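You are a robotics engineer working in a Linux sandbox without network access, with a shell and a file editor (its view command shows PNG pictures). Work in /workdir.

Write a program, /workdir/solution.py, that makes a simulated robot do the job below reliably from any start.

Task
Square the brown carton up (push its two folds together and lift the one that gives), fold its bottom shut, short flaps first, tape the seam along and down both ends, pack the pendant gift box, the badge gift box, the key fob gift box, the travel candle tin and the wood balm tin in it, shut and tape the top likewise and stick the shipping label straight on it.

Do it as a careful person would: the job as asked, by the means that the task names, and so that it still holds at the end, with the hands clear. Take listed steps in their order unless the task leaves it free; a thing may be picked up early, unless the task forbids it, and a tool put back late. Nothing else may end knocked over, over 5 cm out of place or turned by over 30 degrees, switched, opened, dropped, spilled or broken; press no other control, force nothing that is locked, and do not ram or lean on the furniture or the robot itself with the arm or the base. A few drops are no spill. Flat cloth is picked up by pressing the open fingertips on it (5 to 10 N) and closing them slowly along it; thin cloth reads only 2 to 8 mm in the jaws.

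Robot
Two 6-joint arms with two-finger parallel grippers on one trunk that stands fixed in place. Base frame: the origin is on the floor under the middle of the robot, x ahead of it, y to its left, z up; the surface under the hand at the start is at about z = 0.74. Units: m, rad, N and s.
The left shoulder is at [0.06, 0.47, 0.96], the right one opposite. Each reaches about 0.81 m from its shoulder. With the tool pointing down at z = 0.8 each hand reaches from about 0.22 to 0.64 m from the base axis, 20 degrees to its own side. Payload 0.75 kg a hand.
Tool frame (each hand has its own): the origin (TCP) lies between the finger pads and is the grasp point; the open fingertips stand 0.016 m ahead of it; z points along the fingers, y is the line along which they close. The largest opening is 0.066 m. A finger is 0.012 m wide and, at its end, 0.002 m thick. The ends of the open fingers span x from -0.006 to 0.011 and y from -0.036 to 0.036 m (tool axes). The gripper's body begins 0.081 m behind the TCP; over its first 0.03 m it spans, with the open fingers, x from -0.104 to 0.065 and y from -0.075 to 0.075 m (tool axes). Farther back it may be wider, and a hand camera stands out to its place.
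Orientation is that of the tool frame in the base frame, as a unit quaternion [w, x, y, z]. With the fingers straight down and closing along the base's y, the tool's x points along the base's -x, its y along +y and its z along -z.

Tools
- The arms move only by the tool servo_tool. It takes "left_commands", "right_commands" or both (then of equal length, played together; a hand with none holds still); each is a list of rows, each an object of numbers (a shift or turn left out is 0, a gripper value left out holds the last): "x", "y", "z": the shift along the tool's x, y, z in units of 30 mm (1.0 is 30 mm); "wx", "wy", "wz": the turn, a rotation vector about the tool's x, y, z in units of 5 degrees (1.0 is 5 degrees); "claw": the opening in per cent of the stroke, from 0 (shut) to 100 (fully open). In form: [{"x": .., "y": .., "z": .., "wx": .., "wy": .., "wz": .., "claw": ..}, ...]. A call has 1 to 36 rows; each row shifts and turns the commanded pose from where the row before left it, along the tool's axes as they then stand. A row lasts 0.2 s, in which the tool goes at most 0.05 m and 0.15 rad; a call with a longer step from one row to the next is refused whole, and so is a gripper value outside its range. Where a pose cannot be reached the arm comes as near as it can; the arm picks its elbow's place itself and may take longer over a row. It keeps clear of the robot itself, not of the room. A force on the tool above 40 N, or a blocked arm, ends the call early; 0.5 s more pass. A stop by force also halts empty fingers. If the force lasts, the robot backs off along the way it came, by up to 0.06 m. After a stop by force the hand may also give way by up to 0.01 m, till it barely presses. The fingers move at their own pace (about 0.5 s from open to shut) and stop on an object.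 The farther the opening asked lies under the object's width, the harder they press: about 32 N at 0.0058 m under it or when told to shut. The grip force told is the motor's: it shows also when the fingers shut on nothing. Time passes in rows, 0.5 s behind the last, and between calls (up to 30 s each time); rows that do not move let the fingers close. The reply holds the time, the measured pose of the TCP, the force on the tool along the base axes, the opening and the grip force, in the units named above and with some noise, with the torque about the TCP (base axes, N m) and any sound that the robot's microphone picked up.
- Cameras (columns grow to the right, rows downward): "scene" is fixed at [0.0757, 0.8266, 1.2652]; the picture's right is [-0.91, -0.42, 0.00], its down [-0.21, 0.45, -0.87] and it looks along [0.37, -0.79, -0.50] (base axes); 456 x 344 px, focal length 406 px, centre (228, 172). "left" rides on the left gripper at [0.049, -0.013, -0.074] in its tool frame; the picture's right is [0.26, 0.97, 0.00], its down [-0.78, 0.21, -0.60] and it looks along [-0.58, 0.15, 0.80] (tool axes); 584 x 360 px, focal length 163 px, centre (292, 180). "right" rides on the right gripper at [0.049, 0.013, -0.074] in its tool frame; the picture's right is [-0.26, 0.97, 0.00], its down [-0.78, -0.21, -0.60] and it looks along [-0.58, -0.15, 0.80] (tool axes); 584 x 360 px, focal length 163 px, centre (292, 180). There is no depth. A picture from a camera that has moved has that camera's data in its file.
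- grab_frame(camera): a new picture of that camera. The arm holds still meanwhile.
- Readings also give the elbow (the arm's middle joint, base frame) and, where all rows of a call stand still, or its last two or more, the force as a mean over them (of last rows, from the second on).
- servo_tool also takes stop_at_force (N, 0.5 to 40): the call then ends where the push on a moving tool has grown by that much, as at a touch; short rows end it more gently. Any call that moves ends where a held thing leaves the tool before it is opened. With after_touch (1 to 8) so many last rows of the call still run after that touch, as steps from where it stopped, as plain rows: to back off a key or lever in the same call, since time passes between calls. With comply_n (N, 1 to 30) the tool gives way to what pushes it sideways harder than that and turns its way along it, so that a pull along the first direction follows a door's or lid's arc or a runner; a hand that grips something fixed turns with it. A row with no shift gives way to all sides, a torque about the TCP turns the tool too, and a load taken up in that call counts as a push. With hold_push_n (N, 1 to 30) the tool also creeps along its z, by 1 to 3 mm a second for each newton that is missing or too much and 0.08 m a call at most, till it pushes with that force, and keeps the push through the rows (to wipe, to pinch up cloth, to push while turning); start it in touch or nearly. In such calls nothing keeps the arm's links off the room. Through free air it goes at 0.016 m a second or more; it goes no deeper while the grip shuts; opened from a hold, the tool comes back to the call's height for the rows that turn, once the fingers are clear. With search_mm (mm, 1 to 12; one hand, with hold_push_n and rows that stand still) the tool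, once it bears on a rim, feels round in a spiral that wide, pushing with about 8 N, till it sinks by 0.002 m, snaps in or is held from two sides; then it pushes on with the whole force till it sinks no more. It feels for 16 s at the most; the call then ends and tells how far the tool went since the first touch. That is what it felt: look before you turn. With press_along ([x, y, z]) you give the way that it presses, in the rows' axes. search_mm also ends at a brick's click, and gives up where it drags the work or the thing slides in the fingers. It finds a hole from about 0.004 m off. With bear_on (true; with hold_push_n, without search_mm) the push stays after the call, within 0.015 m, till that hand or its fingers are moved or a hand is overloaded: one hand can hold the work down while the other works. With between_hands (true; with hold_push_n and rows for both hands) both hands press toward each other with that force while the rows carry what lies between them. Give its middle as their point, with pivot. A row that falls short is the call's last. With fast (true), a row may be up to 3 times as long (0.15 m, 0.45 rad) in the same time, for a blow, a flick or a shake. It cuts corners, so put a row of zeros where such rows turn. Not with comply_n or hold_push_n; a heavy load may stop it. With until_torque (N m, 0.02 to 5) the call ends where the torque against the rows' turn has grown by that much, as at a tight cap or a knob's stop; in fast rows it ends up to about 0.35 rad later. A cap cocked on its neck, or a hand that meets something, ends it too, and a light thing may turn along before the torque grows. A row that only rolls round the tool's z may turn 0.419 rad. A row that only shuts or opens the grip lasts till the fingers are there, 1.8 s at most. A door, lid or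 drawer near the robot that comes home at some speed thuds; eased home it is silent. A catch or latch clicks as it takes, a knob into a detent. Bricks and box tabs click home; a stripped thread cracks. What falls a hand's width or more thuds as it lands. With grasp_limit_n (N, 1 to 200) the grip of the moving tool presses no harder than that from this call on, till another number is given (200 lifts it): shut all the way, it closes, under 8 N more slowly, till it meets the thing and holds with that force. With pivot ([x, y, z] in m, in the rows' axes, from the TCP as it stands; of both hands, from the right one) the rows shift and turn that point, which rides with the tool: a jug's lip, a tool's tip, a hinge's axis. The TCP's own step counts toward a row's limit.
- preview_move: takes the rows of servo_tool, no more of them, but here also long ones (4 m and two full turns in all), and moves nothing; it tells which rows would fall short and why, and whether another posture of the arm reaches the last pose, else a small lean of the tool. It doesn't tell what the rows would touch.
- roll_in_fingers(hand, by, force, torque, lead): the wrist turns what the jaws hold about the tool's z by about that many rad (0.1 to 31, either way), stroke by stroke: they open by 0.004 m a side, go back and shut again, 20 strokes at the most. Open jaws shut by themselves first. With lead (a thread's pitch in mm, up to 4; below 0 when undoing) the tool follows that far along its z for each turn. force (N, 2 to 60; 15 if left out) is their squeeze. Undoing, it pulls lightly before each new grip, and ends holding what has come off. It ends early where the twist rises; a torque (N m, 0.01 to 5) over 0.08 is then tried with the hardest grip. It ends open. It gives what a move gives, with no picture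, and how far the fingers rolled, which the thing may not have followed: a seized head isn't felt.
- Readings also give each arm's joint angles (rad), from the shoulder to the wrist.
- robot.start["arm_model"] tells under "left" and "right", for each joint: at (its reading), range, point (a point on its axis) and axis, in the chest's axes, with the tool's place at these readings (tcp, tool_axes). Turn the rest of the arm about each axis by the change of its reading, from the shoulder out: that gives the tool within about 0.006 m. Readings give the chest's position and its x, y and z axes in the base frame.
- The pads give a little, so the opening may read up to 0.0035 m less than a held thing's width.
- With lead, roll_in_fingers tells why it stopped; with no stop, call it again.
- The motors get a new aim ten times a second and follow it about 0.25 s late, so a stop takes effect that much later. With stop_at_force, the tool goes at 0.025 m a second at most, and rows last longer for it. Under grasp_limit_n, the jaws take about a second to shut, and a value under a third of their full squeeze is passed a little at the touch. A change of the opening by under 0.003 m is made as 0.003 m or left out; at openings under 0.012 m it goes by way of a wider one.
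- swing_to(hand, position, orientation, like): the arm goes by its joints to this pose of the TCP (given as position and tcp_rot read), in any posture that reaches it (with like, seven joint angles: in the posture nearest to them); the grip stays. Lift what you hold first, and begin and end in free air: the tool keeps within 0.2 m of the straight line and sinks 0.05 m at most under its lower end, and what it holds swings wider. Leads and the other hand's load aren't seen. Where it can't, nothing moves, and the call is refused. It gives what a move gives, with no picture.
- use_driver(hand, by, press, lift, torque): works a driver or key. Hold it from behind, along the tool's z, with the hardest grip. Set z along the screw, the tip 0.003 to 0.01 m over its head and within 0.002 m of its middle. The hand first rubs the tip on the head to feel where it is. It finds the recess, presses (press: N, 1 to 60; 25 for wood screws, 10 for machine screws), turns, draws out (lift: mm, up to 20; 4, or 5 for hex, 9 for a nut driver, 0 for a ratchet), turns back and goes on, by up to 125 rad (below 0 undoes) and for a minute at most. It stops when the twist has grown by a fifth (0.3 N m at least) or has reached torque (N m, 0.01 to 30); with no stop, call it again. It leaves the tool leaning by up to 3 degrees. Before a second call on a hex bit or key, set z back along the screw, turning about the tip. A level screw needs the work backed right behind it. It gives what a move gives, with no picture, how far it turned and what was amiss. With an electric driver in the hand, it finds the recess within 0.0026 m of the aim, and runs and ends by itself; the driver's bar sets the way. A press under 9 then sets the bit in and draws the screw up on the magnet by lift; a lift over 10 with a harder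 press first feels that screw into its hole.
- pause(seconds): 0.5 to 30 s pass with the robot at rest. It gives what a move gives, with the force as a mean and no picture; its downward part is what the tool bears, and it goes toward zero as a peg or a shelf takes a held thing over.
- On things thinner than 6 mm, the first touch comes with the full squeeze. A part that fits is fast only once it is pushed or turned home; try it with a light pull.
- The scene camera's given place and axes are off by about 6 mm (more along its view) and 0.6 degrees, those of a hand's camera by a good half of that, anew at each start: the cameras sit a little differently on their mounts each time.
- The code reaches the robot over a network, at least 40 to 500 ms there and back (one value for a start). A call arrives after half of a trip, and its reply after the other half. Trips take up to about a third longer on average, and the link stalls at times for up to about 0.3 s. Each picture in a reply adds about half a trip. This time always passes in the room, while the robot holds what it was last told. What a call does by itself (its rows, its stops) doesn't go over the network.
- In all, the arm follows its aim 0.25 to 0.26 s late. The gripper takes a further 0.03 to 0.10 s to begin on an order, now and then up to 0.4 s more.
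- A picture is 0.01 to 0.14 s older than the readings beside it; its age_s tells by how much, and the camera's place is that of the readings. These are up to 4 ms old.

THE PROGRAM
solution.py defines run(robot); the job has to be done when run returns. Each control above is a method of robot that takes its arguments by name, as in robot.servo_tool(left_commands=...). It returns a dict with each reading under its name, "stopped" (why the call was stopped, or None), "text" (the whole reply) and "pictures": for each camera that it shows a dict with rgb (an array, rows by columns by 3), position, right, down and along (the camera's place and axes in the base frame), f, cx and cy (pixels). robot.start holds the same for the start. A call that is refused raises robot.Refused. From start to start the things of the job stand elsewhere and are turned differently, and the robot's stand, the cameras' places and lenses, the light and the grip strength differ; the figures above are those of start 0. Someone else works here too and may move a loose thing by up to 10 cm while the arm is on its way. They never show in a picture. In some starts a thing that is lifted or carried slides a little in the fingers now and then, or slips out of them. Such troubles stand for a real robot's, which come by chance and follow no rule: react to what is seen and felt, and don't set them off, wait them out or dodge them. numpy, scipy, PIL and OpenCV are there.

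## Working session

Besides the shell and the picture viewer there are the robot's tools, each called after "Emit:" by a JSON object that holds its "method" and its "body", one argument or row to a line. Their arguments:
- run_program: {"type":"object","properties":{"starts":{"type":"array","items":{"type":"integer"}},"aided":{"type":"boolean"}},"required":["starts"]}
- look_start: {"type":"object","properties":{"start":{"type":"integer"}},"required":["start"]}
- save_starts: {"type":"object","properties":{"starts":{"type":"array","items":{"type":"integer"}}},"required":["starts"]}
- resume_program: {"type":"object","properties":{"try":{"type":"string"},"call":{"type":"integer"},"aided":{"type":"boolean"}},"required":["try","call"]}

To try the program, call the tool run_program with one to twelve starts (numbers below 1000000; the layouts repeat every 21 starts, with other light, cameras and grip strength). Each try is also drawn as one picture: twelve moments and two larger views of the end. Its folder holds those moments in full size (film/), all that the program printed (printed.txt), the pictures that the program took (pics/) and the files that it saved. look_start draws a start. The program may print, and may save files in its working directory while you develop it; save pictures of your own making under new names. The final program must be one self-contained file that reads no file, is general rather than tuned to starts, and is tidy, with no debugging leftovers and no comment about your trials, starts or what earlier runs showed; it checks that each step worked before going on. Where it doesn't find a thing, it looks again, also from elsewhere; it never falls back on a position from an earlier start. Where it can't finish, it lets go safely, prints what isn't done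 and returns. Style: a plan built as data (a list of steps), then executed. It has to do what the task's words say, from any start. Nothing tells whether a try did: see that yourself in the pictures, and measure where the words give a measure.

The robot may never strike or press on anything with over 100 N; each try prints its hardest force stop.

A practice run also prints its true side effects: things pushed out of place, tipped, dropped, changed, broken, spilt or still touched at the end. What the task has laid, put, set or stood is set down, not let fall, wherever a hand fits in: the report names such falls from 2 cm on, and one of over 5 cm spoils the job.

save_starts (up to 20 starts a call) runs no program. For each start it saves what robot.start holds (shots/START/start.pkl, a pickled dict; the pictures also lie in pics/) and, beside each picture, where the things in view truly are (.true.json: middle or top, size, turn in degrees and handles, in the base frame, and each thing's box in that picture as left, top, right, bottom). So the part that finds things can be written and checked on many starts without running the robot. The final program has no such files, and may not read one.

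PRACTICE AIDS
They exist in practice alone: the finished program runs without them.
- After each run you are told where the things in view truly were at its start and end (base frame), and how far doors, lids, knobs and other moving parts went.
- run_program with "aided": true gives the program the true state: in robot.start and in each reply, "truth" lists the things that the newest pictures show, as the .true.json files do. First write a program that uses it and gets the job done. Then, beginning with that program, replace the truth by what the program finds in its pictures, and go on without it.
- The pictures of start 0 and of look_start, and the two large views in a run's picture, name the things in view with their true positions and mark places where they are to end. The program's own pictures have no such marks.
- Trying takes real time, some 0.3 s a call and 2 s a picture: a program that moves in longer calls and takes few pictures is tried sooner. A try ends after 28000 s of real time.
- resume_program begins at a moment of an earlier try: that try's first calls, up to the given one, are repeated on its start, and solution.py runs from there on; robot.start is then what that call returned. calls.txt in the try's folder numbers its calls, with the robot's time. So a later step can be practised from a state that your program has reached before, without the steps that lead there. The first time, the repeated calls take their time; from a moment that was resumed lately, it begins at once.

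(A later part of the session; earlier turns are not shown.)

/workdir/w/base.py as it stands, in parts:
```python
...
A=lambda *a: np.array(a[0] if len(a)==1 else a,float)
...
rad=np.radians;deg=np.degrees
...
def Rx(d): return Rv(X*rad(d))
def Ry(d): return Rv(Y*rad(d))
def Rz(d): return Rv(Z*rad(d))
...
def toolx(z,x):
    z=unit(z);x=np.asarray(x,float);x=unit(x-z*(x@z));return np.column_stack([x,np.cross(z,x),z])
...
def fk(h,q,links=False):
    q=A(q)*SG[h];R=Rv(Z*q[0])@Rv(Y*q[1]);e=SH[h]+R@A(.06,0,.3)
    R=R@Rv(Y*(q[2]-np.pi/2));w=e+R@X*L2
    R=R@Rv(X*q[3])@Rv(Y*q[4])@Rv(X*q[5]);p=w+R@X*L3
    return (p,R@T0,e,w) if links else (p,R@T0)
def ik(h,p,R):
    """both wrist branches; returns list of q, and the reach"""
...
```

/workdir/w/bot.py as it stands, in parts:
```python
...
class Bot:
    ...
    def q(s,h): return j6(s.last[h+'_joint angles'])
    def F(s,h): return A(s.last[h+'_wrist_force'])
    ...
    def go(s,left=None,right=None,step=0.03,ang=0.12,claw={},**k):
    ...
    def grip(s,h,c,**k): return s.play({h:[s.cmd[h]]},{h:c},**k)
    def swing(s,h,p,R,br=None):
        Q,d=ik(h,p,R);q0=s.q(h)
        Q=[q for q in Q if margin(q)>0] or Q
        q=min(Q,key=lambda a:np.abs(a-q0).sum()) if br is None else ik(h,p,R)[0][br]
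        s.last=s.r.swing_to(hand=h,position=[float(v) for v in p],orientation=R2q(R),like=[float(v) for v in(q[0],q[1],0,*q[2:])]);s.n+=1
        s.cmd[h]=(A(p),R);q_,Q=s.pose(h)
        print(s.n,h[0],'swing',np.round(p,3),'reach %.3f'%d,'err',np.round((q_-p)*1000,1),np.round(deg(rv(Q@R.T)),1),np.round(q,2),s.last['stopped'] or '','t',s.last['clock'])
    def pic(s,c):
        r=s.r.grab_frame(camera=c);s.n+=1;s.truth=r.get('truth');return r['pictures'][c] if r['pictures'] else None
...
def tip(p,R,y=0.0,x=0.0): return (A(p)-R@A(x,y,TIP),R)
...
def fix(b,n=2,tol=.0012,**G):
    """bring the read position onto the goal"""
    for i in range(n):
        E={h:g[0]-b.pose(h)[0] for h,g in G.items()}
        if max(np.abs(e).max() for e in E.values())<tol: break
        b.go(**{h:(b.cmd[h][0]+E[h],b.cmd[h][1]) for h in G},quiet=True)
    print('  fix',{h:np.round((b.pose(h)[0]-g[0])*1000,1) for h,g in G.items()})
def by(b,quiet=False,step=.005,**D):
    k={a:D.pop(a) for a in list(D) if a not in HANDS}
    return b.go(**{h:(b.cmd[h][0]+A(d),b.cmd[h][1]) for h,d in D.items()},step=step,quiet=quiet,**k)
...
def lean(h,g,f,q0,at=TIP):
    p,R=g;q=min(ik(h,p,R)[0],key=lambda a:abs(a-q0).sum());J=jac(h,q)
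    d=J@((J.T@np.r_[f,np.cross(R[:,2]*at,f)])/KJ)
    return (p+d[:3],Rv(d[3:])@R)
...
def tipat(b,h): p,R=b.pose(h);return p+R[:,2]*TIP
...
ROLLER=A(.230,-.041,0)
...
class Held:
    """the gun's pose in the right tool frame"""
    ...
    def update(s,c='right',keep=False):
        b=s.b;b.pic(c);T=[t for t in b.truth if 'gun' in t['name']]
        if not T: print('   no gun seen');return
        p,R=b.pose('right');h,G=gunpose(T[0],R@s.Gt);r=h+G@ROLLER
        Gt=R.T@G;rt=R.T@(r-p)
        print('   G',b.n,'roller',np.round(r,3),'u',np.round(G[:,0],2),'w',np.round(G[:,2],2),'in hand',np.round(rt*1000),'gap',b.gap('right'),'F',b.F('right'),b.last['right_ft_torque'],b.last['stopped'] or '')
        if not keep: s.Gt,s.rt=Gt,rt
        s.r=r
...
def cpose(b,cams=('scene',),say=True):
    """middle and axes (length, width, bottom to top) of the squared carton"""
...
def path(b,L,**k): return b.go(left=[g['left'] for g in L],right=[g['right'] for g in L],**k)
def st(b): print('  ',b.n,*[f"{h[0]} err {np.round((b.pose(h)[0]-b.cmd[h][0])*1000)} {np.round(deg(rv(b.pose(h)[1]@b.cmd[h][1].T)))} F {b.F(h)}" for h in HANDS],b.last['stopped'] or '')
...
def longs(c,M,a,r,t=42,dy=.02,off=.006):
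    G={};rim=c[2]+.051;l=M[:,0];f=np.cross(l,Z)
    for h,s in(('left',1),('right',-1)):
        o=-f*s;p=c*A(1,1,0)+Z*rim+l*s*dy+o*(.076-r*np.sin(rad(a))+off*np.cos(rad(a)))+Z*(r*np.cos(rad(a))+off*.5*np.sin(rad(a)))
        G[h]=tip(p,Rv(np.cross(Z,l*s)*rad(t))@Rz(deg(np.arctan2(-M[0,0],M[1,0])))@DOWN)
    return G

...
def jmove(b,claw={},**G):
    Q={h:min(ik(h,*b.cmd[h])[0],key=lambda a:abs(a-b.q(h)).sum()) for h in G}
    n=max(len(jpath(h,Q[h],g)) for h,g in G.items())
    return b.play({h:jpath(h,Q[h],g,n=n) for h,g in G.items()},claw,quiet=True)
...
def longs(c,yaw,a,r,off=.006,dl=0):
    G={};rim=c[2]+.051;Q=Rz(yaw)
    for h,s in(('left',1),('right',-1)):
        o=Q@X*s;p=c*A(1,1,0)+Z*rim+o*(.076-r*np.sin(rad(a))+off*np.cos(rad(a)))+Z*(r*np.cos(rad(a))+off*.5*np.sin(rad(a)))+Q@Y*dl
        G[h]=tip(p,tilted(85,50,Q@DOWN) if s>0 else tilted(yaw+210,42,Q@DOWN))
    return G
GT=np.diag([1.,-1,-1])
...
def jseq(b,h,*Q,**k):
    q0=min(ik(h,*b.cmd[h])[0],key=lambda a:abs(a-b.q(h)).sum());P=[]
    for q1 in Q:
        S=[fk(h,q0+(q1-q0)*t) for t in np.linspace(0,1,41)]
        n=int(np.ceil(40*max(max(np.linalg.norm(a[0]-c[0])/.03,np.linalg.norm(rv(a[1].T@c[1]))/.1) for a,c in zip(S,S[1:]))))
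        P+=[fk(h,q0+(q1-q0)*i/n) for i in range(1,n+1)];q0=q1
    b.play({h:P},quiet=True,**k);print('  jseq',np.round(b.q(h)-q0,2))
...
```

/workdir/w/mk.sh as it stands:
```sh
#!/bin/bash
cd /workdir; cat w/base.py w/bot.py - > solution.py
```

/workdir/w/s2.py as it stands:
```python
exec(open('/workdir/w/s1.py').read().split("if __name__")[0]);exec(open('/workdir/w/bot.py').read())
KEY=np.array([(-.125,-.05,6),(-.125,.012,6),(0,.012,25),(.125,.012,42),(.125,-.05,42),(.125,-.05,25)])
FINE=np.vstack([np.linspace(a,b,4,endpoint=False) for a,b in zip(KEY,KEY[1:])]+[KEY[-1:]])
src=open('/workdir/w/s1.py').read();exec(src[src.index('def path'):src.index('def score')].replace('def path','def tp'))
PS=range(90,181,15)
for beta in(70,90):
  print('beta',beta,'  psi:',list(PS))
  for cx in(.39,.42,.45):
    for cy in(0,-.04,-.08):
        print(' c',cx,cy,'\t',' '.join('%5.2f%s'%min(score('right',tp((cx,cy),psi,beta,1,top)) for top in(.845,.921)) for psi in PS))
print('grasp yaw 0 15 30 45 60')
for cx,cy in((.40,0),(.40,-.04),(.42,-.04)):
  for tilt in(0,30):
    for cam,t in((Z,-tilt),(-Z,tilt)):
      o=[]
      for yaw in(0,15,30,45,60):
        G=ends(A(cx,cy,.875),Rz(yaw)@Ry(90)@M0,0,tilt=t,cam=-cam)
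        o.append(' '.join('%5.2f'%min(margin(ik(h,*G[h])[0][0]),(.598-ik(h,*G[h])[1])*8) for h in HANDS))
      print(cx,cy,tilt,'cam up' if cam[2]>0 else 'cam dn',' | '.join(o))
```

Emit:
{"method": "resume_program", "body": {
  "try": "034_start14",
  "call": 62,
  "aided": true
}}

```text
start 14: the program ran to its end; ended at 128 s after 20 calls; force stops 0; side effects: order carton back bottom is still touched; order carton front bottom is still touched; picture: runs/035_start14/film.png
truly, at the start (base frame, m): brown carton middle [0.425, 0.105, 0.742], turned -90.0 degrees; pendant gift box middle [0.31, 0.295, 0.753], turned -86.0 degrees; brown carton inside top [0.38, 0.105, 0.818], turned -90.0 degrees; badge gift box middle [0.315, 0.39, 0.756], turned -96.0 degrees; key fob gift box middle [0.395, 0.3, 0.751], turned -93.0 degrees; travel candle tin middle [0.405, 0.4, 0.759], turned -90.0 degrees; wood balm tin middle [0.435, -0.39, 0.752], turned -90.0 degrees; shipping label middle [0.54, 0.34, 0.815], turned -90.0 degrees; brown carton back bottom flap middle [0.336, -0.045, 0.751], turned to 0.0 degrees (shut 90.0, open 0.0); brown carton right bottom flap middle [0.34, -0.08, 0.744], turned to -0.0 degrees (shut 90.0, open 0.0); brown carton front bottom flap middle [0.336, 0.105, 0.742], turned to 0.0 degrees (shut 90.0, open 0.0); brown carton back wall middle [0.425, -0.045, 0.751], turned to 178.0 degrees (shut 90.0, open 0.0); brown carton left bottom flap middle [0.34, 0.14, 0.748], turned to 0.0 degrees (shut 90.0, open 0.0); brown carton left wall middle [0.425, 0.14, 0.748], turned to 2.0 degrees (shut 90.0, open 0.0); brown carton back top flap middle [0.514, -0.045, 0.751], turned to 0.0 degrees (shut 90.0, open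 0.0); label feeder middle [0.566, 0.34, 0.777], turned -90.0 degrees
truly, at the end (base frame, m): brown carton middle [0.354, -0.086, 0.866], turned -58.0 degrees; pendant gift box middle [0.31, 0.295, 0.753], turned -86.0 degrees; brown carton inside top [0.419, -0.046, 0.911], turned -58.0 degrees; badge gift box middle [0.315, 0.39, 0.756], turned -96.0 degrees; key fob gift box middle [0.395, 0.301, 0.751], turned -92.0 degrees; travel candle tin middle [0.405, 0.4, 0.759], turned -90.0 degrees; wood balm tin middle [0.435, -0.39, 0.752], turned -90.0 degrees; shipping label middle [0.54, 0.34, 0.815], turned -90.0 degrees; brown carton front bottom flap middle [0.373, -0.075, 0.948], turned to 35.5 degrees (shut 90.0, open 0.0); brown carton back bottom flap middle [0.468, -0.024, 0.947], turned to 38.0 degrees (shut 90.0, open 0.0); brown carton left bottom flap middle [0.381, 0.014, 0.906], turned to 101.6 degrees (shut 90.0, open 0.0); brown carton back wall middle [0.488, -0.012, 0.866], turned to 92.6 degrees (shut 90.0, open 0.0); brown carton right bottom flap middle [0.461, -0.112, 0.905], turned to 101.8 degrees (shut 90.0, open 0.0); brown carton left wall middle [0.363, 0.046, 0.866], turned to 87.4 degrees (shut 90.0, open 0.0); brown carton right wall middle [0.48, -0.144, 0.866], turned to 87.4 degrees (shut 90.0, open 0.0); brown carton front top flap middle [0.354, -0.086, 0.778], turned to 1.1 degrees (shut 90.0, open 0.0)
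truly, parts that move: brown carton back bottom flap turns from 90 (shut) to 0 (open) degrees: 0 at the start, 0 to 38 on the way, 38 at the end; brown carton right bottom flap turns from 90 (shut) to 0 (open) degrees: -0 at the start, -0 to 172 on the way, 101.8 at the end; brown carton front bottom flap turns from 90 (shut) to 0 (open) degrees: 0 at the start, 0 to 35.5 on the way, 35.5 at the end; brown carton back wall turns from 90 (shut) to 0 (open) degrees: 178 at the start, 90.2 to 178 on the way, 92.6 at the end; brown carton left bottom flap turns from 90 (shut) to 0 (open) degrees: 0 at the start, 0 to 172 on the way, 101.6 at the end; brown carton left wall turns from 90 (shut) to 0 (open) degrees: 2 at the start, 2 to 89.8 on the way, 87.4 at the end; brown carton back top flap turns from 90 (shut) to 0 (open) degrees: 0 at the start, 0 to 3 on the way, 3 at the end; brown carton right wall turns from 90 (shut) to 0 (open) degrees: 88.7 at the start, 87.4 to 89.8 on the way, 87.4 at the end
   >> 3 c [ 0.411 -0.059  0.866] l [-0.57  0.82  0.  ] h [ 0.  0. -1.] wall 89.7 lb 101.6 rb 101.9 ft 1.4
   >> 4 c [ 0.411 -0.059  0.866] l [-0.57  0.82 -0.  ] h [ 0.  0. -1.] wall 89.7 lb 101.6 rb 101.9
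     tips (array([0.107, 0.001, 0.049]), 'F 3.4', 'e 0') (array([-0.107, -0.   ,  0.055]), 'F 1.1', 'e 0')
   >> 6 c [ 0.411 -0.059  0.866] l [-0.57  0.82 -0.  ] h [ 0.  0. -1.] wall 89.7 lb 101.6 rb 101.9
     tips (array([ 0.095, -0.   ,  0.044]), 'F 4.9', 'e -0') (array([-0.1  ,  0.001,  0.048]), 'F -5.8', 'e -4')
   >> 8 c [ 0.41  -0.062  0.866] l [-0.58  0.81 -0.  ] h [ 0.  0. -1.] wall 87.4 lb 101.6 rb 101.8
     tips (array([0.088, 0.001, 0.044]), 'F 5.5', 'e 2') (array([-0.084,  0.004,  0.049]), 'F -5.1', 'e -3')
   >> 10 c [ 0.411 -0.06   0.866] l [-0.56  0.83 -0.  ] h [ 0. -0. -1.] wall 87.4 fb 4.7 bb 3.3 lb 101.6 rb 101.8
     tips (array([0.085, 0.003, 0.044]), 'F 7.5', 'e 14') (array([-0.076,  0.003,  0.047]), 'F -8.6', 'e -5')
   >> 12 c [ 0.415 -0.055  0.866] l [-0.54  0.84 -0.  ] h [ 0.  0. -1.] wall 87.4 fb 9.9 bb 7.6 lb 101.6 rb 101.8 bt 1.4
     tips (array([0.082, 0.004, 0.046]), 'F 8.9', 'e 27') (array([-0.072,  0.002,  0.047]), 'F -11.2', 'e -7')
   >> 14 c [ 0.418 -0.052  0.866] l [-0.53  0.85 -0.  ] h [ 0. -0. -1.] wall 87.4 fb 18 bb 12.4 lb 101.6 rb 101.8 bt 3
     tips (array([0.076, 0.004, 0.049]), 'F 11.1', 'e 38') (array([-0.064,  0.005,  0.048]), 'F -13.0', 'e -7')
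   >> 16 c [ 0.418 -0.052  0.866] l [-0.53  0.85 -0.  ] h [ 0. -0. -1.] wall 87.4 fb 29.1 bb 16.6 lb 101.6 rb 101.8 bt 3
     tips (array([0.072, 0.004, 0.049]), 'F 12.1', 'e 46') (array([-0.053,  0.006,  0.047]), 'F -12.6', 'e -8')
   >> 18 c [ 0.421 -0.049  0.866] l [-0.51  0.86  0.  ] h [-0.  0. -1.] wall 87.4 fb 35.5 bb 37.6 lb 101.6 rb 101.8 ft 1.1
     tips (array([0.048, 0.002, 0.051]), 'F 8.4', 'e 38') (array([-0.046,  0.006,  0.045]), 'F -13.6', 'e -9')
```

```bash
cd /workdir; cat >> w/bot.py <<'E'
def pickgun(b,H=A(.357,-.308,.769),yaw=5,ug=.045):
    G=Rz(yaw);R=G@GT;p=H+G@A(ug,0,-.008)
    jmove(b,right=(p+Z*.12,R),claw={'right':70})
    b.go(right=(p+Z*.03,R),quiet=True);fix(b,right=(p+Z*.03,R))
    by(b,right=[0,0,-.03],quiet=True);fix(b,right=(p,R),n=1)
    b.grip('right',0,quiet=True,grasp_limit_n=200)
    c=b.cmd['right'][0];N=H+G@A(.23,-.045,-.029);P=[]
    for t in np.linspace(0,1,13)[1:]:
        T=G@Ry(45*t)@Rx(28*t*t)@G.T;P.append((N+T@(c-N)+Z*(.004+.012*t),T@R))
    b.go(right=P,quiet=True)
    h=Held(b,GT)
    jseq(b,'right',A(0.05,.45,1.3,1.25,1.7,-2.3));h.update()
    jseq(b,'right',A(.25,-.1,1.8,.9,.25,-1.0));h.update()
    b.swing('right',*fk('right',A(.25,-.1,1.9,.7,-.35,-.8)),br=1)
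    h.update();return h
def foldlongs(b,c,yaw):
    Q=Rz(yaw)
    def S(a,r,f):
        G=longs(c,yaw,a,r)
        return {h:lean(h,G[h],f*(-s*Q@X*np.cos(rad(a))-Z*np.sin(rad(a))),b.q(h)) for h,s in(('left',1),('right',-1))}
    path(b,[S(*s) for s in((-8,.068,0),(5,.068,5),(15,.068,9),(25,.068,9),(35,.066,7))],quiet=True,step=.01);cpose(b)
    path(b,[S(*s) for s in((50,.062,5),(65,.06,4),(80,.058,4),(90,.056,5))],quiet=True,step=.01);st(b);cpose(b)
    path(b,[S(*s) for s in((90,.056,12),)],quiet=True,step=.01);st(b);cpose(b)
    path(b,[S(*s) for s in((80,.058,0),(60,.062,0),(40,.07,0),(30,.1,0))],quiet=True,step=.015);return cpose(b)
def holdpose(c,yaw,s,z,t=20):
    l=Rz(yaw)@Y;return tip(c+l*s+Z*(.053+z),toolx(-(l*np.sin(rad(t))+Z*np.cos(rad(t))),l))
E
w/mk.sh <<'E'
def run(robot):
    b=Bot(robot);c,M=cpose(b);yaw=35
    c,M=foldlongs(b,c,yaw);yaw=deg(np.arctan2(-M[0,0],M[1,0]))
    b.go(left=holdpose(c,yaw,.07,.075),right=(b.cmd['right'][0]+A(0,-.15,.06),b.cmd['right'][1]),claw={'left':85},quiet=True)
    fix(b,left=holdpose(c,yaw,.07,.07));D=b.cmd['left'][0]-holdpose(c,yaw,.07,.07)[0]
    for z in(.02,0,-.008,-.016):
        g=holdpose(c,yaw,.07,z);b.go(left=(g[0]+D*A(1,1,0),g[1]),step=.008,quiet=True);print(z,b.F('left'),tipat(b,'left')[2]);cpose(b)
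    H=pickgun(b);b.pic('scene')
E
```

```text
(no output)
```

Emit:
{"method": "resume_program", "body": {
  "try": "034_start14",
  "call": 62,
  "aided": true
}}

```text
start 14: the program ran to its end; ended at 167 s after 35 calls; force stops 0; side effects: order carton back bottom is still touched; order carton front bottom is still touched; order gun is still touched; picture: runs/036_start14/film.png
truly, at the start (base frame, m): brown carton middle [0.425, 0.105, 0.742], turned -90.0 degrees; pendant gift box middle [0.31, 0.295, 0.753], turned -86.0 degrees; brown carton inside top [0.38, 0.105, 0.818], turned -90.0 degrees; badge gift box middle [0.315, 0.39, 0.756], turned -96.0 degrees; key fob gift box middle [0.395, 0.3, 0.751], turned -93.0 degrees; travel candle tin middle [0.405, 0.4, 0.759], turned -90.0 degrees; wood balm tin middle [0.435, -0.39, 0.752], turned -90.0 degrees; shipping label middle [0.54, 0.34, 0.815], turned -90.0 degrees; brown carton back bottom flap middle [0.336, -0.045, 0.751], turned to 0.0 degrees (shut 90.0, open 0.0); brown carton right bottom flap middle [0.34, -0.08, 0.744], turned to -0.0 degrees (shut 90.0, open 0.0); brown carton front bottom flap middle [0.336, 0.105, 0.742], turned to 0.0 degrees (shut 90.0, open 0.0); brown carton back wall middle [0.425, -0.045, 0.751], turned to 178.0 degrees (shut 90.0, open 0.0); brown carton left bottom flap middle [0.34, 0.14, 0.748], turned to 0.0 degrees (shut 90.0, open 0.0); brown carton left wall middle [0.425, 0.14, 0.748], turned to 2.0 degrees (shut 90.0, open 0.0); brown carton back top flap middle [0.514, -0.045, 0.751], turned to 0.0 degrees (shut 90.0, open 0.0); label feeder middle [0.566, 0.34, 0.777], turned -90.0 degrees
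truly, at the end (base frame, m): brown carton middle [0.341, -0.107, 0.866], turned -56.0 degrees; pendant gift box middle [0.31, 0.295, 0.753], turned -86.0 degrees; brown carton inside top [0.405, -0.064, 0.911], turned -56.0 degrees; badge gift box middle [0.315, 0.39, 0.756], turned -96.0 degrees; key fob gift box middle [0.395, 0.301, 0.751], turned -92.0 degrees; travel candle tin middle [0.405, 0.4, 0.759], turned -90.0 degrees; wood balm tin middle [0.435, -0.39, 0.752], turned -90.0 degrees; shipping label middle [0.54, 0.34, 0.815], turned -90.0 degrees; brown carton left bottom flap middle [0.363, -0.006, 0.906], turned to 101.6 degrees (shut 90.0, open 0.0); brown carton left wall middle [0.344, 0.026, 0.866], turned to 87.4 degrees (shut 90.0, open 0.0); red tape gun middle [0.594, -0.406, 1.136], turned -16.0 degrees; brown carton front bottom flap middle [0.373, -0.086, 0.918], turned to 88.1 degrees (shut 90.0, open 0.0); brown carton back bottom flap middle [0.44, -0.048, 0.92], turned to 86.1 degrees (shut 90.0, open 0.0); brown carton back wall middle [0.472, -0.026, 0.866], turned to 92.6 degrees (shut 90.0, open 0.0); brown carton right bottom flap middle [0.45, -0.127, 0.905], turned to 101.8 degrees (shut 90.0, open 0.0); brown carton left top flap middle [0.344, 0.026, 0.782], turned to -0.0 degrees (shut 90.0, open 0.0)
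truly, parts that move: brown carton back bottom flap turns from 90 (shut) to 0 (open) degrees: 0 at the start, 0 to 90.6 on the way, 86.1 at the end; brown carton right bottom flap turns from 90 (shut) to 0 (open) degrees: -0 at the start, -0 to 101.9 on the way, 101.8 at the end; brown carton front bottom flap turns from 90 (shut) to 0 (open) degrees: 0 at the start, 0 to 90.6 on the way, 88.1 at the end; brown carton back wall turns from 90 (shut) to 0 (open) degrees: 178 at the start, 90.3 to 178 on the way, 92.6 at the end; brown carton left bottom flap turns from 90 (shut) to 0 (open) degrees: 0 at the start, 0 to 101.6 on the way, 101.6 at the end; brown carton left wall turns from 90 (shut) to 0 (open) degrees: 2 at the start, 2 to 89.7 on the way, 87.4 at the end; brown carton back top flap turns from 90 (shut) to 0 (open) degrees: 0 at the start, 0 to 5.3 on the way, 5.3 at the end; brown carton right wall turns from 90 (shut) to 0 (open) degrees: 89.7 at the start, 87.4 to 89.7 on the way, 87.4 at the end
   >> 1 c [ 0.411 -0.059  0.866] l [-0.57  0.82 -0.  ] h [ 0.  0. -1.] wall 89.7 lb 101.6 rb 101.9
   >> 3 c [ 0.406 -0.068  0.866] l [-0.55  0.83 -0.  ] h [ 0. -0. -1.] wall 87.5 fb 40.9 bb 38.7 lb 101.6 rb 101.8
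   4 l err [ 2. -4. 24.] [-2. -2.  0.] F [ 3.1 -2.   7.6] r err [ 4.  4. 12.] [ 1. -1. -0.] F [-0.6 -2.5 13. ] 
   >> 5 c [ 0.411 -0.063  0.866] l [-0.55  0.83  0.  ] h [-0.  0. -1.] wall 87.4 fb 90.6 bb 78.8 lb 101.6 rb 101.8 ft -3.2
   6 l err [ 4. -6. 30.] [-3. -2.  1.] F [ 3.7 -3.   9.3] r err [ 8.  7. 24.] [ 3. -2. -1.] F [-0.5 -3.2 18.5] 
   >> 7 c [ 0.412 -0.064  0.866] l [-0.55  0.83 -0.  ] h [ 0. -0. -1.] wall 87.4 fb 90.6 bb 90.6 lb 101.6 rb 101.8 bt 5.3
   >> 9 c [ 0.406 -0.066  0.866] l [-0.55  0.83  0.  ] h [-0.  0. -1.] wall 87.4 fb 51 bb 48.3 lb 101.6 rb 101.8
  fix {'left': array([-0.8, -0.4, -0. ])}
0.02 [ 3.4 -4.8  6.7] 0.950276065640004
   >> 13 c [ 0.406 -0.066  0.866] l [-0.55  0.83  0.  ] h [-0.  0. -1.] wall 87.4 lb 101.6 fb 63 bb 58.4 rb 101.8
0 [ 0.  -1.6  8.6] 0.9383902707171649
   >> 15 c [ 0.406 -0.066  0.866] l [-0.55  0.83  0.  ] h [-0.  0. -1.] wall 87.4 lb 101.6 fb 73.8 bb 70.1 rb 101.8
-0.008 [-0.3  0.6 10.4] 0.9340158495414567
   >> 17 c [ 0.406 -0.066  0.866] l [-0.55  0.84  0.01] h [-0.01  0.   -1.  ] wall 87.4 lb 101.6 fb 78.5 bb 75.4 rb 101.8
-0.016 [-0.3  0.7 11.4] 0.9280461060187808
   >> 19 c [ 0.406 -0.066  0.866] l [-0.55  0.84  0.01] h [-0.01  0.   -1.  ] wall 87.4 lb 101.6 fb 85.1 bb 82.7 rb 101.8
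  fix {'right': array([-1.5, -0.7, -3.4])}
  fix {'right': array([ 1.1, -0.2,  1.1])}
   G 28 roller [ 0.612 -0.332  0.762] u [ 0.71  0.11 -0.7 ] w [ 0.69 -0.34  0.64] in hand [192.  31.  -5.] gap 0.022 F [-11.5  -1.8   0.1] [-0.19, -0.21, -0.01] 
  jseq [ 0.    0.05  0.   -0.01  0.    0.01]
   G 30 roller [ 0.532 -0.209  0.877] u [ 0.33  0.38 -0.86] w [ 0.55 -0.82 -0.16] in hand [177.  32.  92.] gap 0.0217 F [11.1 -0.1 -4. ] [-0.2, 0.27, 0.18] 
  jseq [-0.    0.04  0.01  0.04  0.01 -0.03]
   G 32 roller [ 0.576 -0.271  0.954] u [ 0.28  0.   -0.96] w [-0.83 -0.51 -0.24] in hand [172.  24.  92.] gap 0.0217 F [ 8.6  1.1 -2.4] [0.18, 0.21, 0.14] 
33 r swing [ 0.572 -0.385  1.205] reach 0.399 err [  7.8   1.6 -23.6] [0.7 3.  0.1] [ 0.25 -0.1   1.9   0.7  -0.35 -0.8 ]  t 165.1
   G 34 roller [ 0.659 -0.371  1.008] u [ 0.51 -0.15 -0.85] w [-0.86 -0.17 -0.48] in hand [170.  29.  82.] gap 0.0218 F [ 7.9  2.2 -2.6] [0.17, 0.3, 0.07]
```

```bash
cd /workdir; cat > w/s3.py <<'E'
exec(open('/workdir/w/s2.py').read().split("PS=range")[0])
for beta in(62,75):
  for psi in(124,):
   for top in(.921,.845):
    P=tp((.406,-.066),psi,beta,1,top)
    print(beta,top);print(np.round([np.r_[ik('right',*P[i])[0][1],ik('right',*P[i])[1]] for i in(0,4,8,12,16,20)],2))
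H=A(.357,-.308,.769);G=Rz(5);N=H+G@A(.23,-.045,-.029);c=H+G@A(.045,0,-.008)
T=G@Ry(45)@Rx(28)@G.T;q0=ik('right',N+T@(c-N)+Z*.016,T@G@GT)[0][0];q1=A(0.05,.45,1.3,1.25,1.7,-2.3)
for t in np.linspace(0,1,6):
    q=q0+(q1-q0)*t;p,R=fk('right',q);Gg=R@GT;print('  ',np.round(q,2),'tcp',np.round(p,2),'roller',np.round(p+Gg@(ROLLER-A(.045,0,-.008)),3),'wz %.2f'%Gg[2,2])
E
python3 w/s3.py | sed 's/array//g;s/np.float64//g'; grep -n "" runs/036_start14/calls.txt | tail -12
```

```text
62 0.921
[[ 0.61 -0.01  1.95  2.66 -0.13 -2.75  0.39]
 [ 0.61 -0.07  1.8   2.95 -0.33 -3.05  0.42]
 [ 1.18  0.16  1.56  2.04 -0.82 -2.28  0.47]
 [ 1.49  0.71  0.8   1.96 -1.29 -2.55  0.58]
 [ 1.49  0.72  0.99  1.9  -1.22 -2.35  0.56]
 [ 1.39  0.47  1.3   1.97 -0.99 -2.1   0.52]]
62 0.845
[[ 0.61  0.11  2.08  0.43 -0.15 -0.51  0.36]
 [ 0.61  0.01  1.98  2.43 -0.09 -2.52  0.38]
 [ 1.18  0.22  1.73  1.81 -0.74 -1.96  0.44]
 [ 1.49  0.73  1.02  1.89 -1.2  -2.31  0.56]
 [ 1.49  0.8   1.11  1.83 -1.16 -2.15  0.54]
 [ 1.39  0.55  1.43  1.83 -0.92 -1.86  0.49]]
75 0.921
[[ 0.59 -0.    2.09  0.11 -0.26 -0.21  0.35]
 [ 0.59 -0.09  1.97  0.53 -0.06 -0.63  0.38]
 [ 1.16  0.11  1.76  1.58 -0.66 -1.85  0.43]
 [ 1.48  0.56  1.16  1.71 -1.05 -2.26  0.54]
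 [ 1.48  0.62  1.27  1.61 -1.04 -2.06  0.52]
 [ 1.39  0.42  1.51  1.58 -0.88 -1.75  0.48]]
75 0.845
[[ 0.59  0.16  2.19  0.06 -0.52 -0.15  0.33]
 [ 0.59  0.02  2.12  0.09 -0.31 -0.19  0.35]
 [ 1.16  0.21  1.89  1.28 -0.69 -1.47  0.4 ]
 [ 1.48  0.64  1.29  1.59 -1.03 -2.02  0.52]
 [ 1.48  0.73  1.34  1.5  -1.04 -1.85  0.51]
 [ 1.39  0.54  1.6   1.42 -0.89 -1.48  0.46]]
   [ 0.13  0.88  0.91  0.59  2.04 -2.81] tcp [ 0.49 -0.31  0.91] roller [ 0.61  -0.341  0.775] wz 0.62
   [ 0.12  0.8   0.98  0.72  1.97 -2.71] tcp [ 0.49 -0.3   0.95] roller [ 0.607 -0.335  0.804] wz 0.59
   [ 0.1   0.71  1.06  0.86  1.9  -2.6 ] tcp [ 0.49 -0.28  0.98] roller [ 0.6   -0.329  0.833] wz 0.54
   [ 0.08  0.62  1.14  0.99  1.84 -2.5 ] tcp [ 0.49 -0.27  1.02] roller [ 0.589 -0.322  0.862] wz 0.47
   [ 0.07  0.54  1.22  1.12  1.77 -2.4 ] tcp [ 0.49 -0.26  1.05] roller [ 0.575 -0.314  0.892] wz 0.38
   [ 0.05  0.45  1.3   1.25  1.7  -2.3 ] tcp [ 0.49 -0.26  1.09] roller [ 0.559 -0.305  0.921] wz 0.28
86:86 147.9 s servo_tool
87:87 149.0 s servo_tool
88:88 150.4 s servo_tool
89:89 153.8 s servo_tool
90:90 154.3 s grab_frame
91:91 157.3 s servo_tool
92:92 157.7 s grab_frame
93:93 162.7 s servo_tool
94:94 163.1 s grab_frame
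95:95 165.1 s swing_to
96:96 165.6 s grab_frame
97:97 166.2 s grab_frame
```

```bash
cd /workdir; w/mk.sh <<'E'
def run(robot):
    b=Bot(robot);h=Held(b,GT)
    H=A(.357,-.308,.769);G=Rz(5);R=G@GT;N=H+G@A(.23,-.045,-.029);c=H+G@A(.045,0,-.008)
    for pi,ro,up in((52,40,.016),(58,52,.016),(58,52,.035),(58,52,.06),(65,70,.09)):
        T=G@Ry(pi)@Rx(ro)@G.T;b.go(right=(N+T@(c-N)+Z*up,T@R),quiet=True,step=.01,ang=.06);h.update()
    jseq(b,'right',A(0.05,.45,1.3,1.35,1.7,-2.2));h.update()
    jseq(b,'right',A(.25,-.1,1.8,1.3,.25,-1.4));h.update()
    b.swing('right',*fk('right',A(.25,-.1,1.9,.9,-.35,-1.0)),br=1)
    h.update()
E
```

```text
(no output)
```

Emit:
{"method": "resume_program", "body": {
  "try": "036_start14",
  "call": 89,
  "aided": true
}}

```text
start 14: the program crashed; ended at 175 s after 16 calls; force stops 0; side effects: order carton back bottom is still touched; order carton front bottom is still touched; order gun is still touched; picture: runs/037_start14/film.png
truly, at the start (base frame, m): brown carton middle [0.425, 0.105, 0.742], turned -90.0 degrees; pendant gift box middle [0.31, 0.295, 0.753], turned -86.0 degrees; brown carton inside top [0.38, 0.105, 0.818], turned -90.0 degrees; badge gift box middle [0.315, 0.39, 0.756], turned -96.0 degrees; key fob gift box middle [0.395, 0.3, 0.751], turned -93.0 degrees; travel candle tin middle [0.405, 0.4, 0.759], turned -90.0 degrees; wood balm tin middle [0.435, -0.39, 0.752], turned -90.0 degrees; shipping label middle [0.54, 0.34, 0.815], turned -90.0 degrees; brown carton back bottom flap middle [0.336, -0.045, 0.751], turned to 0.0 degrees (shut 90.0, open 0.0); brown carton right bottom flap middle [0.34, -0.08, 0.744], turned to -0.0 degrees (shut 90.0, open 0.0);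 brown carton front bottom flap middle [0.336, 0.105, 0.742], turned to 0.0 degrees (shut 90.0, open 0.0); brown carton back wall middle [0.425, -0.045, 0.751], turned to 178.0 degrees (shut 90.0, open 0.0); brown carton left bottom flap middle [0.34, 0.14, 0.748], turned to 0.0 degrees (shut 90.0, open 0.0); brown carton left wall middle [0.425, 0.14, 0.748], turned to 2.0 degrees (shut 90.0, open 0.0); brown carton back top flap middle [0.514, -0.045, 0.751], turned to 0.0 degrees (shut 90.0, open 0.0); label feeder middle [0.566, 0.34, 0.777], turned -90.0 degrees
truly, at the end (base frame, m): brown carton middle [0.341, -0.107, 0.866], turned -56.0 degrees; pendant gift box middle [0.31, 0.295, 0.753], turned -86.0 degrees; brown carton inside top [0.405, -0.064, 0.911], turned -56.0 degrees; badge gift box middle [0.315, 0.39, 0.756], turned -96.0 degrees; key fob gift box middle [0.395, 0.301, 0.751], turned -92.0 degrees; travel candle tin middle [0.405, 0.4, 0.759], turned -90.0 degrees; wood balm tin middle [0.435, -0.39, 0.752], turned -90.0 degrees; shipping label middle [0.54, 0.34, 0.815], turned -90.0 degrees; brown carton left bottom flap middle [0.363, -0.006, 0.906], turned to 101.6 degrees (shut 90.0, open 0.0); red tape gun middle [0.553, -0.324, 1.127], turned -111.0 degrees; brown carton left wall middle [0.344, 0.026, 0.866], turned to 87.4 degrees (shut 90.0, open 0.0); brown carton front bottom flap middle [0.373, -0.086, 0.918], turned to 88.3 degrees (shut 90.0, open 0.0); brown carton back bottom flap middle [0.44, -0.048, 0.92], turned to 86.4 degrees (shut 90.0, open 0.0); brown carton back wall middle [0.472, -0.026, 0.866], turned to 92.6 degrees (shut 90.0, open 0.0); brown carton right bottom flap middle [0.45, -0.127, 0.905], turned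 to 101.8 degrees (shut 90.0, open 0.0); brown carton left top flap middle [0.344, 0.026, 0.782], turned to -0.0 degrees (shut 90.0, open 0.0)
truly, parts that move: brown carton back bottom flap turns from 90 (shut) to 0 (open) degrees: 0 at the start, 0 to 90.6 on the way, 86.4 at the end; brown carton right bottom flap turns from 90 (shut) to 0 (open) degrees: -0 at the start, -0 to 101.9 on the way, 101.8 at the end; brown carton front bottom flap turns from 90 (shut) to 0 (open) degrees: 0 at the start, 0 to 90.6 on the way, 88.3 at the end; brown carton back wall turns from 90 (shut) to 0 (open) degrees: 178 at the start, 90.3 to 178 on the way, 92.6 at the end; brown carton left bottom flap turns from 90 (shut) to 0 (open) degrees: 0 at the start, 0 to 101.6 on the way, 101.6 at the end; brown carton left wall turns from 90 (shut) to 0 (open) degrees: 2 at the start, 2 to 89.7 on the way, 87.4 at the end; brown carton back top flap turns from 90 (shut) to 0 (open) degrees: 0 at the start, 0 to 5.3 on the way, 5.3 at the end; brown carton right wall turns from 90 (shut) to 0 (open) degrees: 89.7 at the start, 87.4 to 89.7 on the way, 87.4 at the end
   G 1 roller [ 0.612 -0.332  0.762] u [ 0.71  0.11 -0.7 ] w [ 0.69 -0.34  0.64] in hand [192.  30.  -5.] gap 0.022 F [-10.7  -1.9  -1.2] [-0.16, -0.2, -0.03] 
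   G 3 roller [ 0.61  -0.336  0.759] u [ 0.59  0.09 -0.8 ] w [ 0.72 -0.51  0.47] in hand [193.  32.   4.] gap 0.0218 F [-14.5  -0.4  -4. ] [-0.18, 0.04, -0.15] 
   G 5 roller [ 0.611 -0.338  0.758] u [ 0.52  0.1  -0.85] w [ 0.66 -0.68  0.33] in hand [194.  31.   3.] gap 0.0218 F [-10.6  -0.9  -0.6] [-0.15, 0.18, 0.16] 
   G 7 roller [ 0.608 -0.339  0.764] u [ 0.5   0.09 -0.86] w [ 0.66 -0.68  0.31] in hand [193.  32.   4.] gap 0.0218 F [-7.6 -0.6 -5.1] [-0.19, 0.08, -0.2] 
   G 9 roller [ 0.605 -0.337  0.78 ] u [ 0.48  0.1  -0.87] w [ 0.67 -0.68  0.29] in hand [194.  30.   5.] gap 0.0218 F [-0.2 -0.1 -7.4] [-0.16, 0.14, -0.18] 
   G 11 roller [ 0.604 -0.346  0.806] u [ 0.39  0.09 -0.91] w [ 0.49 -0.87  0.12] in hand [196.  32.   6.] gap 0.0218 F [16.6 -2.3 -7. ] [-0.12, 0.21, 0.2] 
  jseq [-0.01  0.03 -0.   -0.01  0.    0.01]
   G 13 roller [ 0.549 -0.281  0.907] u [ 0.44 -0.03 -0.9 ] w [ 0.32 -0.93  0.19] in hand [195.  33.   3.] gap 0.0218 F [10.2 -0.6 -4.1] [-0.01, 0.25, 0.19] 
  jseq [-0.01  0.03 -0.    0.01  0.01  0.01]
   G 15 roller [ 0.512 -0.301  0.987] u [-0.07 -0.18 -0.98] w [-0.83 -0.53  0.16] in hand [193.  26.   1.] gap 0.0218 F [ 7.9  1.5 -2.8] [0.19, 0.04, 0.15] 
Traceback (most recent call last):
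  File "solution.py", line 388, in run
    b.swing('right',*fk('right',A(.25,-.1,1.9,.9,-.35,-1.0)),br=1)
    ~~~~~~~^^^^^^^^^^^^^^^^^^^^^^^^^^^^^^^^^^^^^^^^^^^^^^^^^^^^^^^
  File "solution.py", line 100, in swing
    s.last=s.r.swing_to(hand=h,position=[float(v) for v in p],orientation=R2q(R),like=[float(v) for v in(q[0],q[1],0,*q[2:])]);s.n+=1
           ~~~~~~~~~~~~^^^^^^^^^^^^^^^^^^^^^^^^^^^^^^^^^^^^^^^^^^^^^^^^^^^^^^^^^^^^^^^^^^^^^^^^^^^^^^^^^^^^^^^^^^^^^^^^^^^^^^^
Refused: it found no way there; nothing moved
```

```bash
cd /workdir; ls; ls runs | tail -5; wc -l w/*.py; cat w/base.py; cat w/mk.sh
```

```text
pics
runs
shots
solution.py
start0
w
033_start14
034_start14
035_start14
036_start14
037_start14
   50 w/base.py
  330 w/bot.py
   15 w/g.py
   14 w/mont.py
   14 w/rect.py
   29 w/s1.py
   19 w/s2.py
   10 w/s3.py
   17 w/stiff.py
   12 w/truth.py
   12 w/v.py
  522 total
import numpy as np, cv2, pickle, time
from scipy.spatial.transform import Rotation as Rot
A=lambda *a: np.array(a[0] if len(a)==1 else a,float)
X,Y,Z=np.eye(3)
rad=np.radians;deg=np.degrees
def unit(v):
    v=np.asarray(v,float);return v/np.linalg.norm(v)
def q2R(q): return Rot.from_quat([q[1],q[2],q[3],q[0]]).as_matrix()
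def R2q(R):
    q=Rot.from_matrix(R).as_quat();return [float(q[3]),float(q[0]),float(q[1]),float(q[2])]
def rv(R): return Rot.from_matrix(R).as_rotvec()
def Rv(v): return Rot.from_rotvec(v).as_matrix()
def Rx(d): return Rv(X*rad(d))
def Ry(d): return Rv(Y*rad(d))
def Rz(d): return Rv(Z*rad(d))
def tool(z,y):
    z=unit(z);y=np.asarray(y,float);y=unit(y-z*(y@z));return np.column_stack([np.cross(y,z),y,z])
def toolx(z,x):
    z=unit(z);x=np.asarray(x,float);x=unit(x-z*(x@z));return np.column_stack([x,np.cross(z,x),z])
DOWN=tool([0,0,-1],[0,1,0])
SH={'left':A(0.06,0.47,0.96),'right':A(0.06,-0.47,0.96)}
SG={'left':A(-1,1,1,-1,1,-1),'right':A(1,1,1,1,1,1)}
LO=A(-3.054,-1.815,0.035,-3.054,-1.833,-3.054);HI=A(3.054,1.222,3.107,3.054,2.199,3.054)
T0=np.column_stack([-Z,Y,X])
L1=np.hypot(.06,.3);A1=np.arctan2(.06,.3);L2=.3;L3=.2
def fk(h,q,links=False):
    q=A(q)*SG[h];R=Rv(Z*q[0])@Rv(Y*q[1]);e=SH[h]+R@A(.06,0,.3)
    R=R@Rv(Y*(q[2]-np.pi/2));w=e+R@X*L2
    R=R@Rv(X*q[3])@Rv(Y*q[4])@Rv(X*q[5]);p=w+R@X*L3
    return (p,R@T0,e,w) if links else (p,R@T0)
def ik(h,p,R):
    """both wrist branches; returns list of q, and the reach"""
    w=A(p)-R[:,2]*L3-SH[h];d=np.linalg.norm(w);q1=np.arctan2(w[1],w[0])
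    dd=np.clip(d,0.05,L1+L2-1e-6)
    el=np.arccos(np.clip((dd*dd-L1*L1-L2*L2)/(2*L1*L2),-1,1))
    pitch=np.arctan2(-w[2],np.hypot(w[0],w[1]))-np.arctan2(L2*np.sin(el),L1+L2*np.cos(el))
    q2=pitch+np.pi/2-A1;q3=el+A1
    M=(Rv(Z*q1)@Rv(Y*(q2+q3-np.pi/2))).T@R@T0.T
    out=[]
    for s in(1,-1):
        b=s*np.arccos(np.clip(M[0,0],-1,1));a=np.arctan2(s*M[1,0],-s*M[2,0]);c=np.arctan2(s*M[0,1],s*M[0,2])
        out.append(A(q1,q2,q3,a,b,c)*SG[h])
    return out,d
def margin(q): return float(np.min(np.minimum(q-LO,HI-q)))
def j6(q): return A([q[i] for i in(0,1,3,4,5,6)])
def jac(h,q):
    p,R=fk(h,q);J=np.zeros((6,6))
    for i in range(6):
        d=A(q).copy();d[i]+=1e-5;p2,R2=fk(h,d);J[:3,i]=(p2-p)/1e-5;J[3:,i]=rv(R2@R.T)/1e-5
    return J
#!/bin/bash
cd /workdir; cat w/base.py w/bot.py - > solution.py
```

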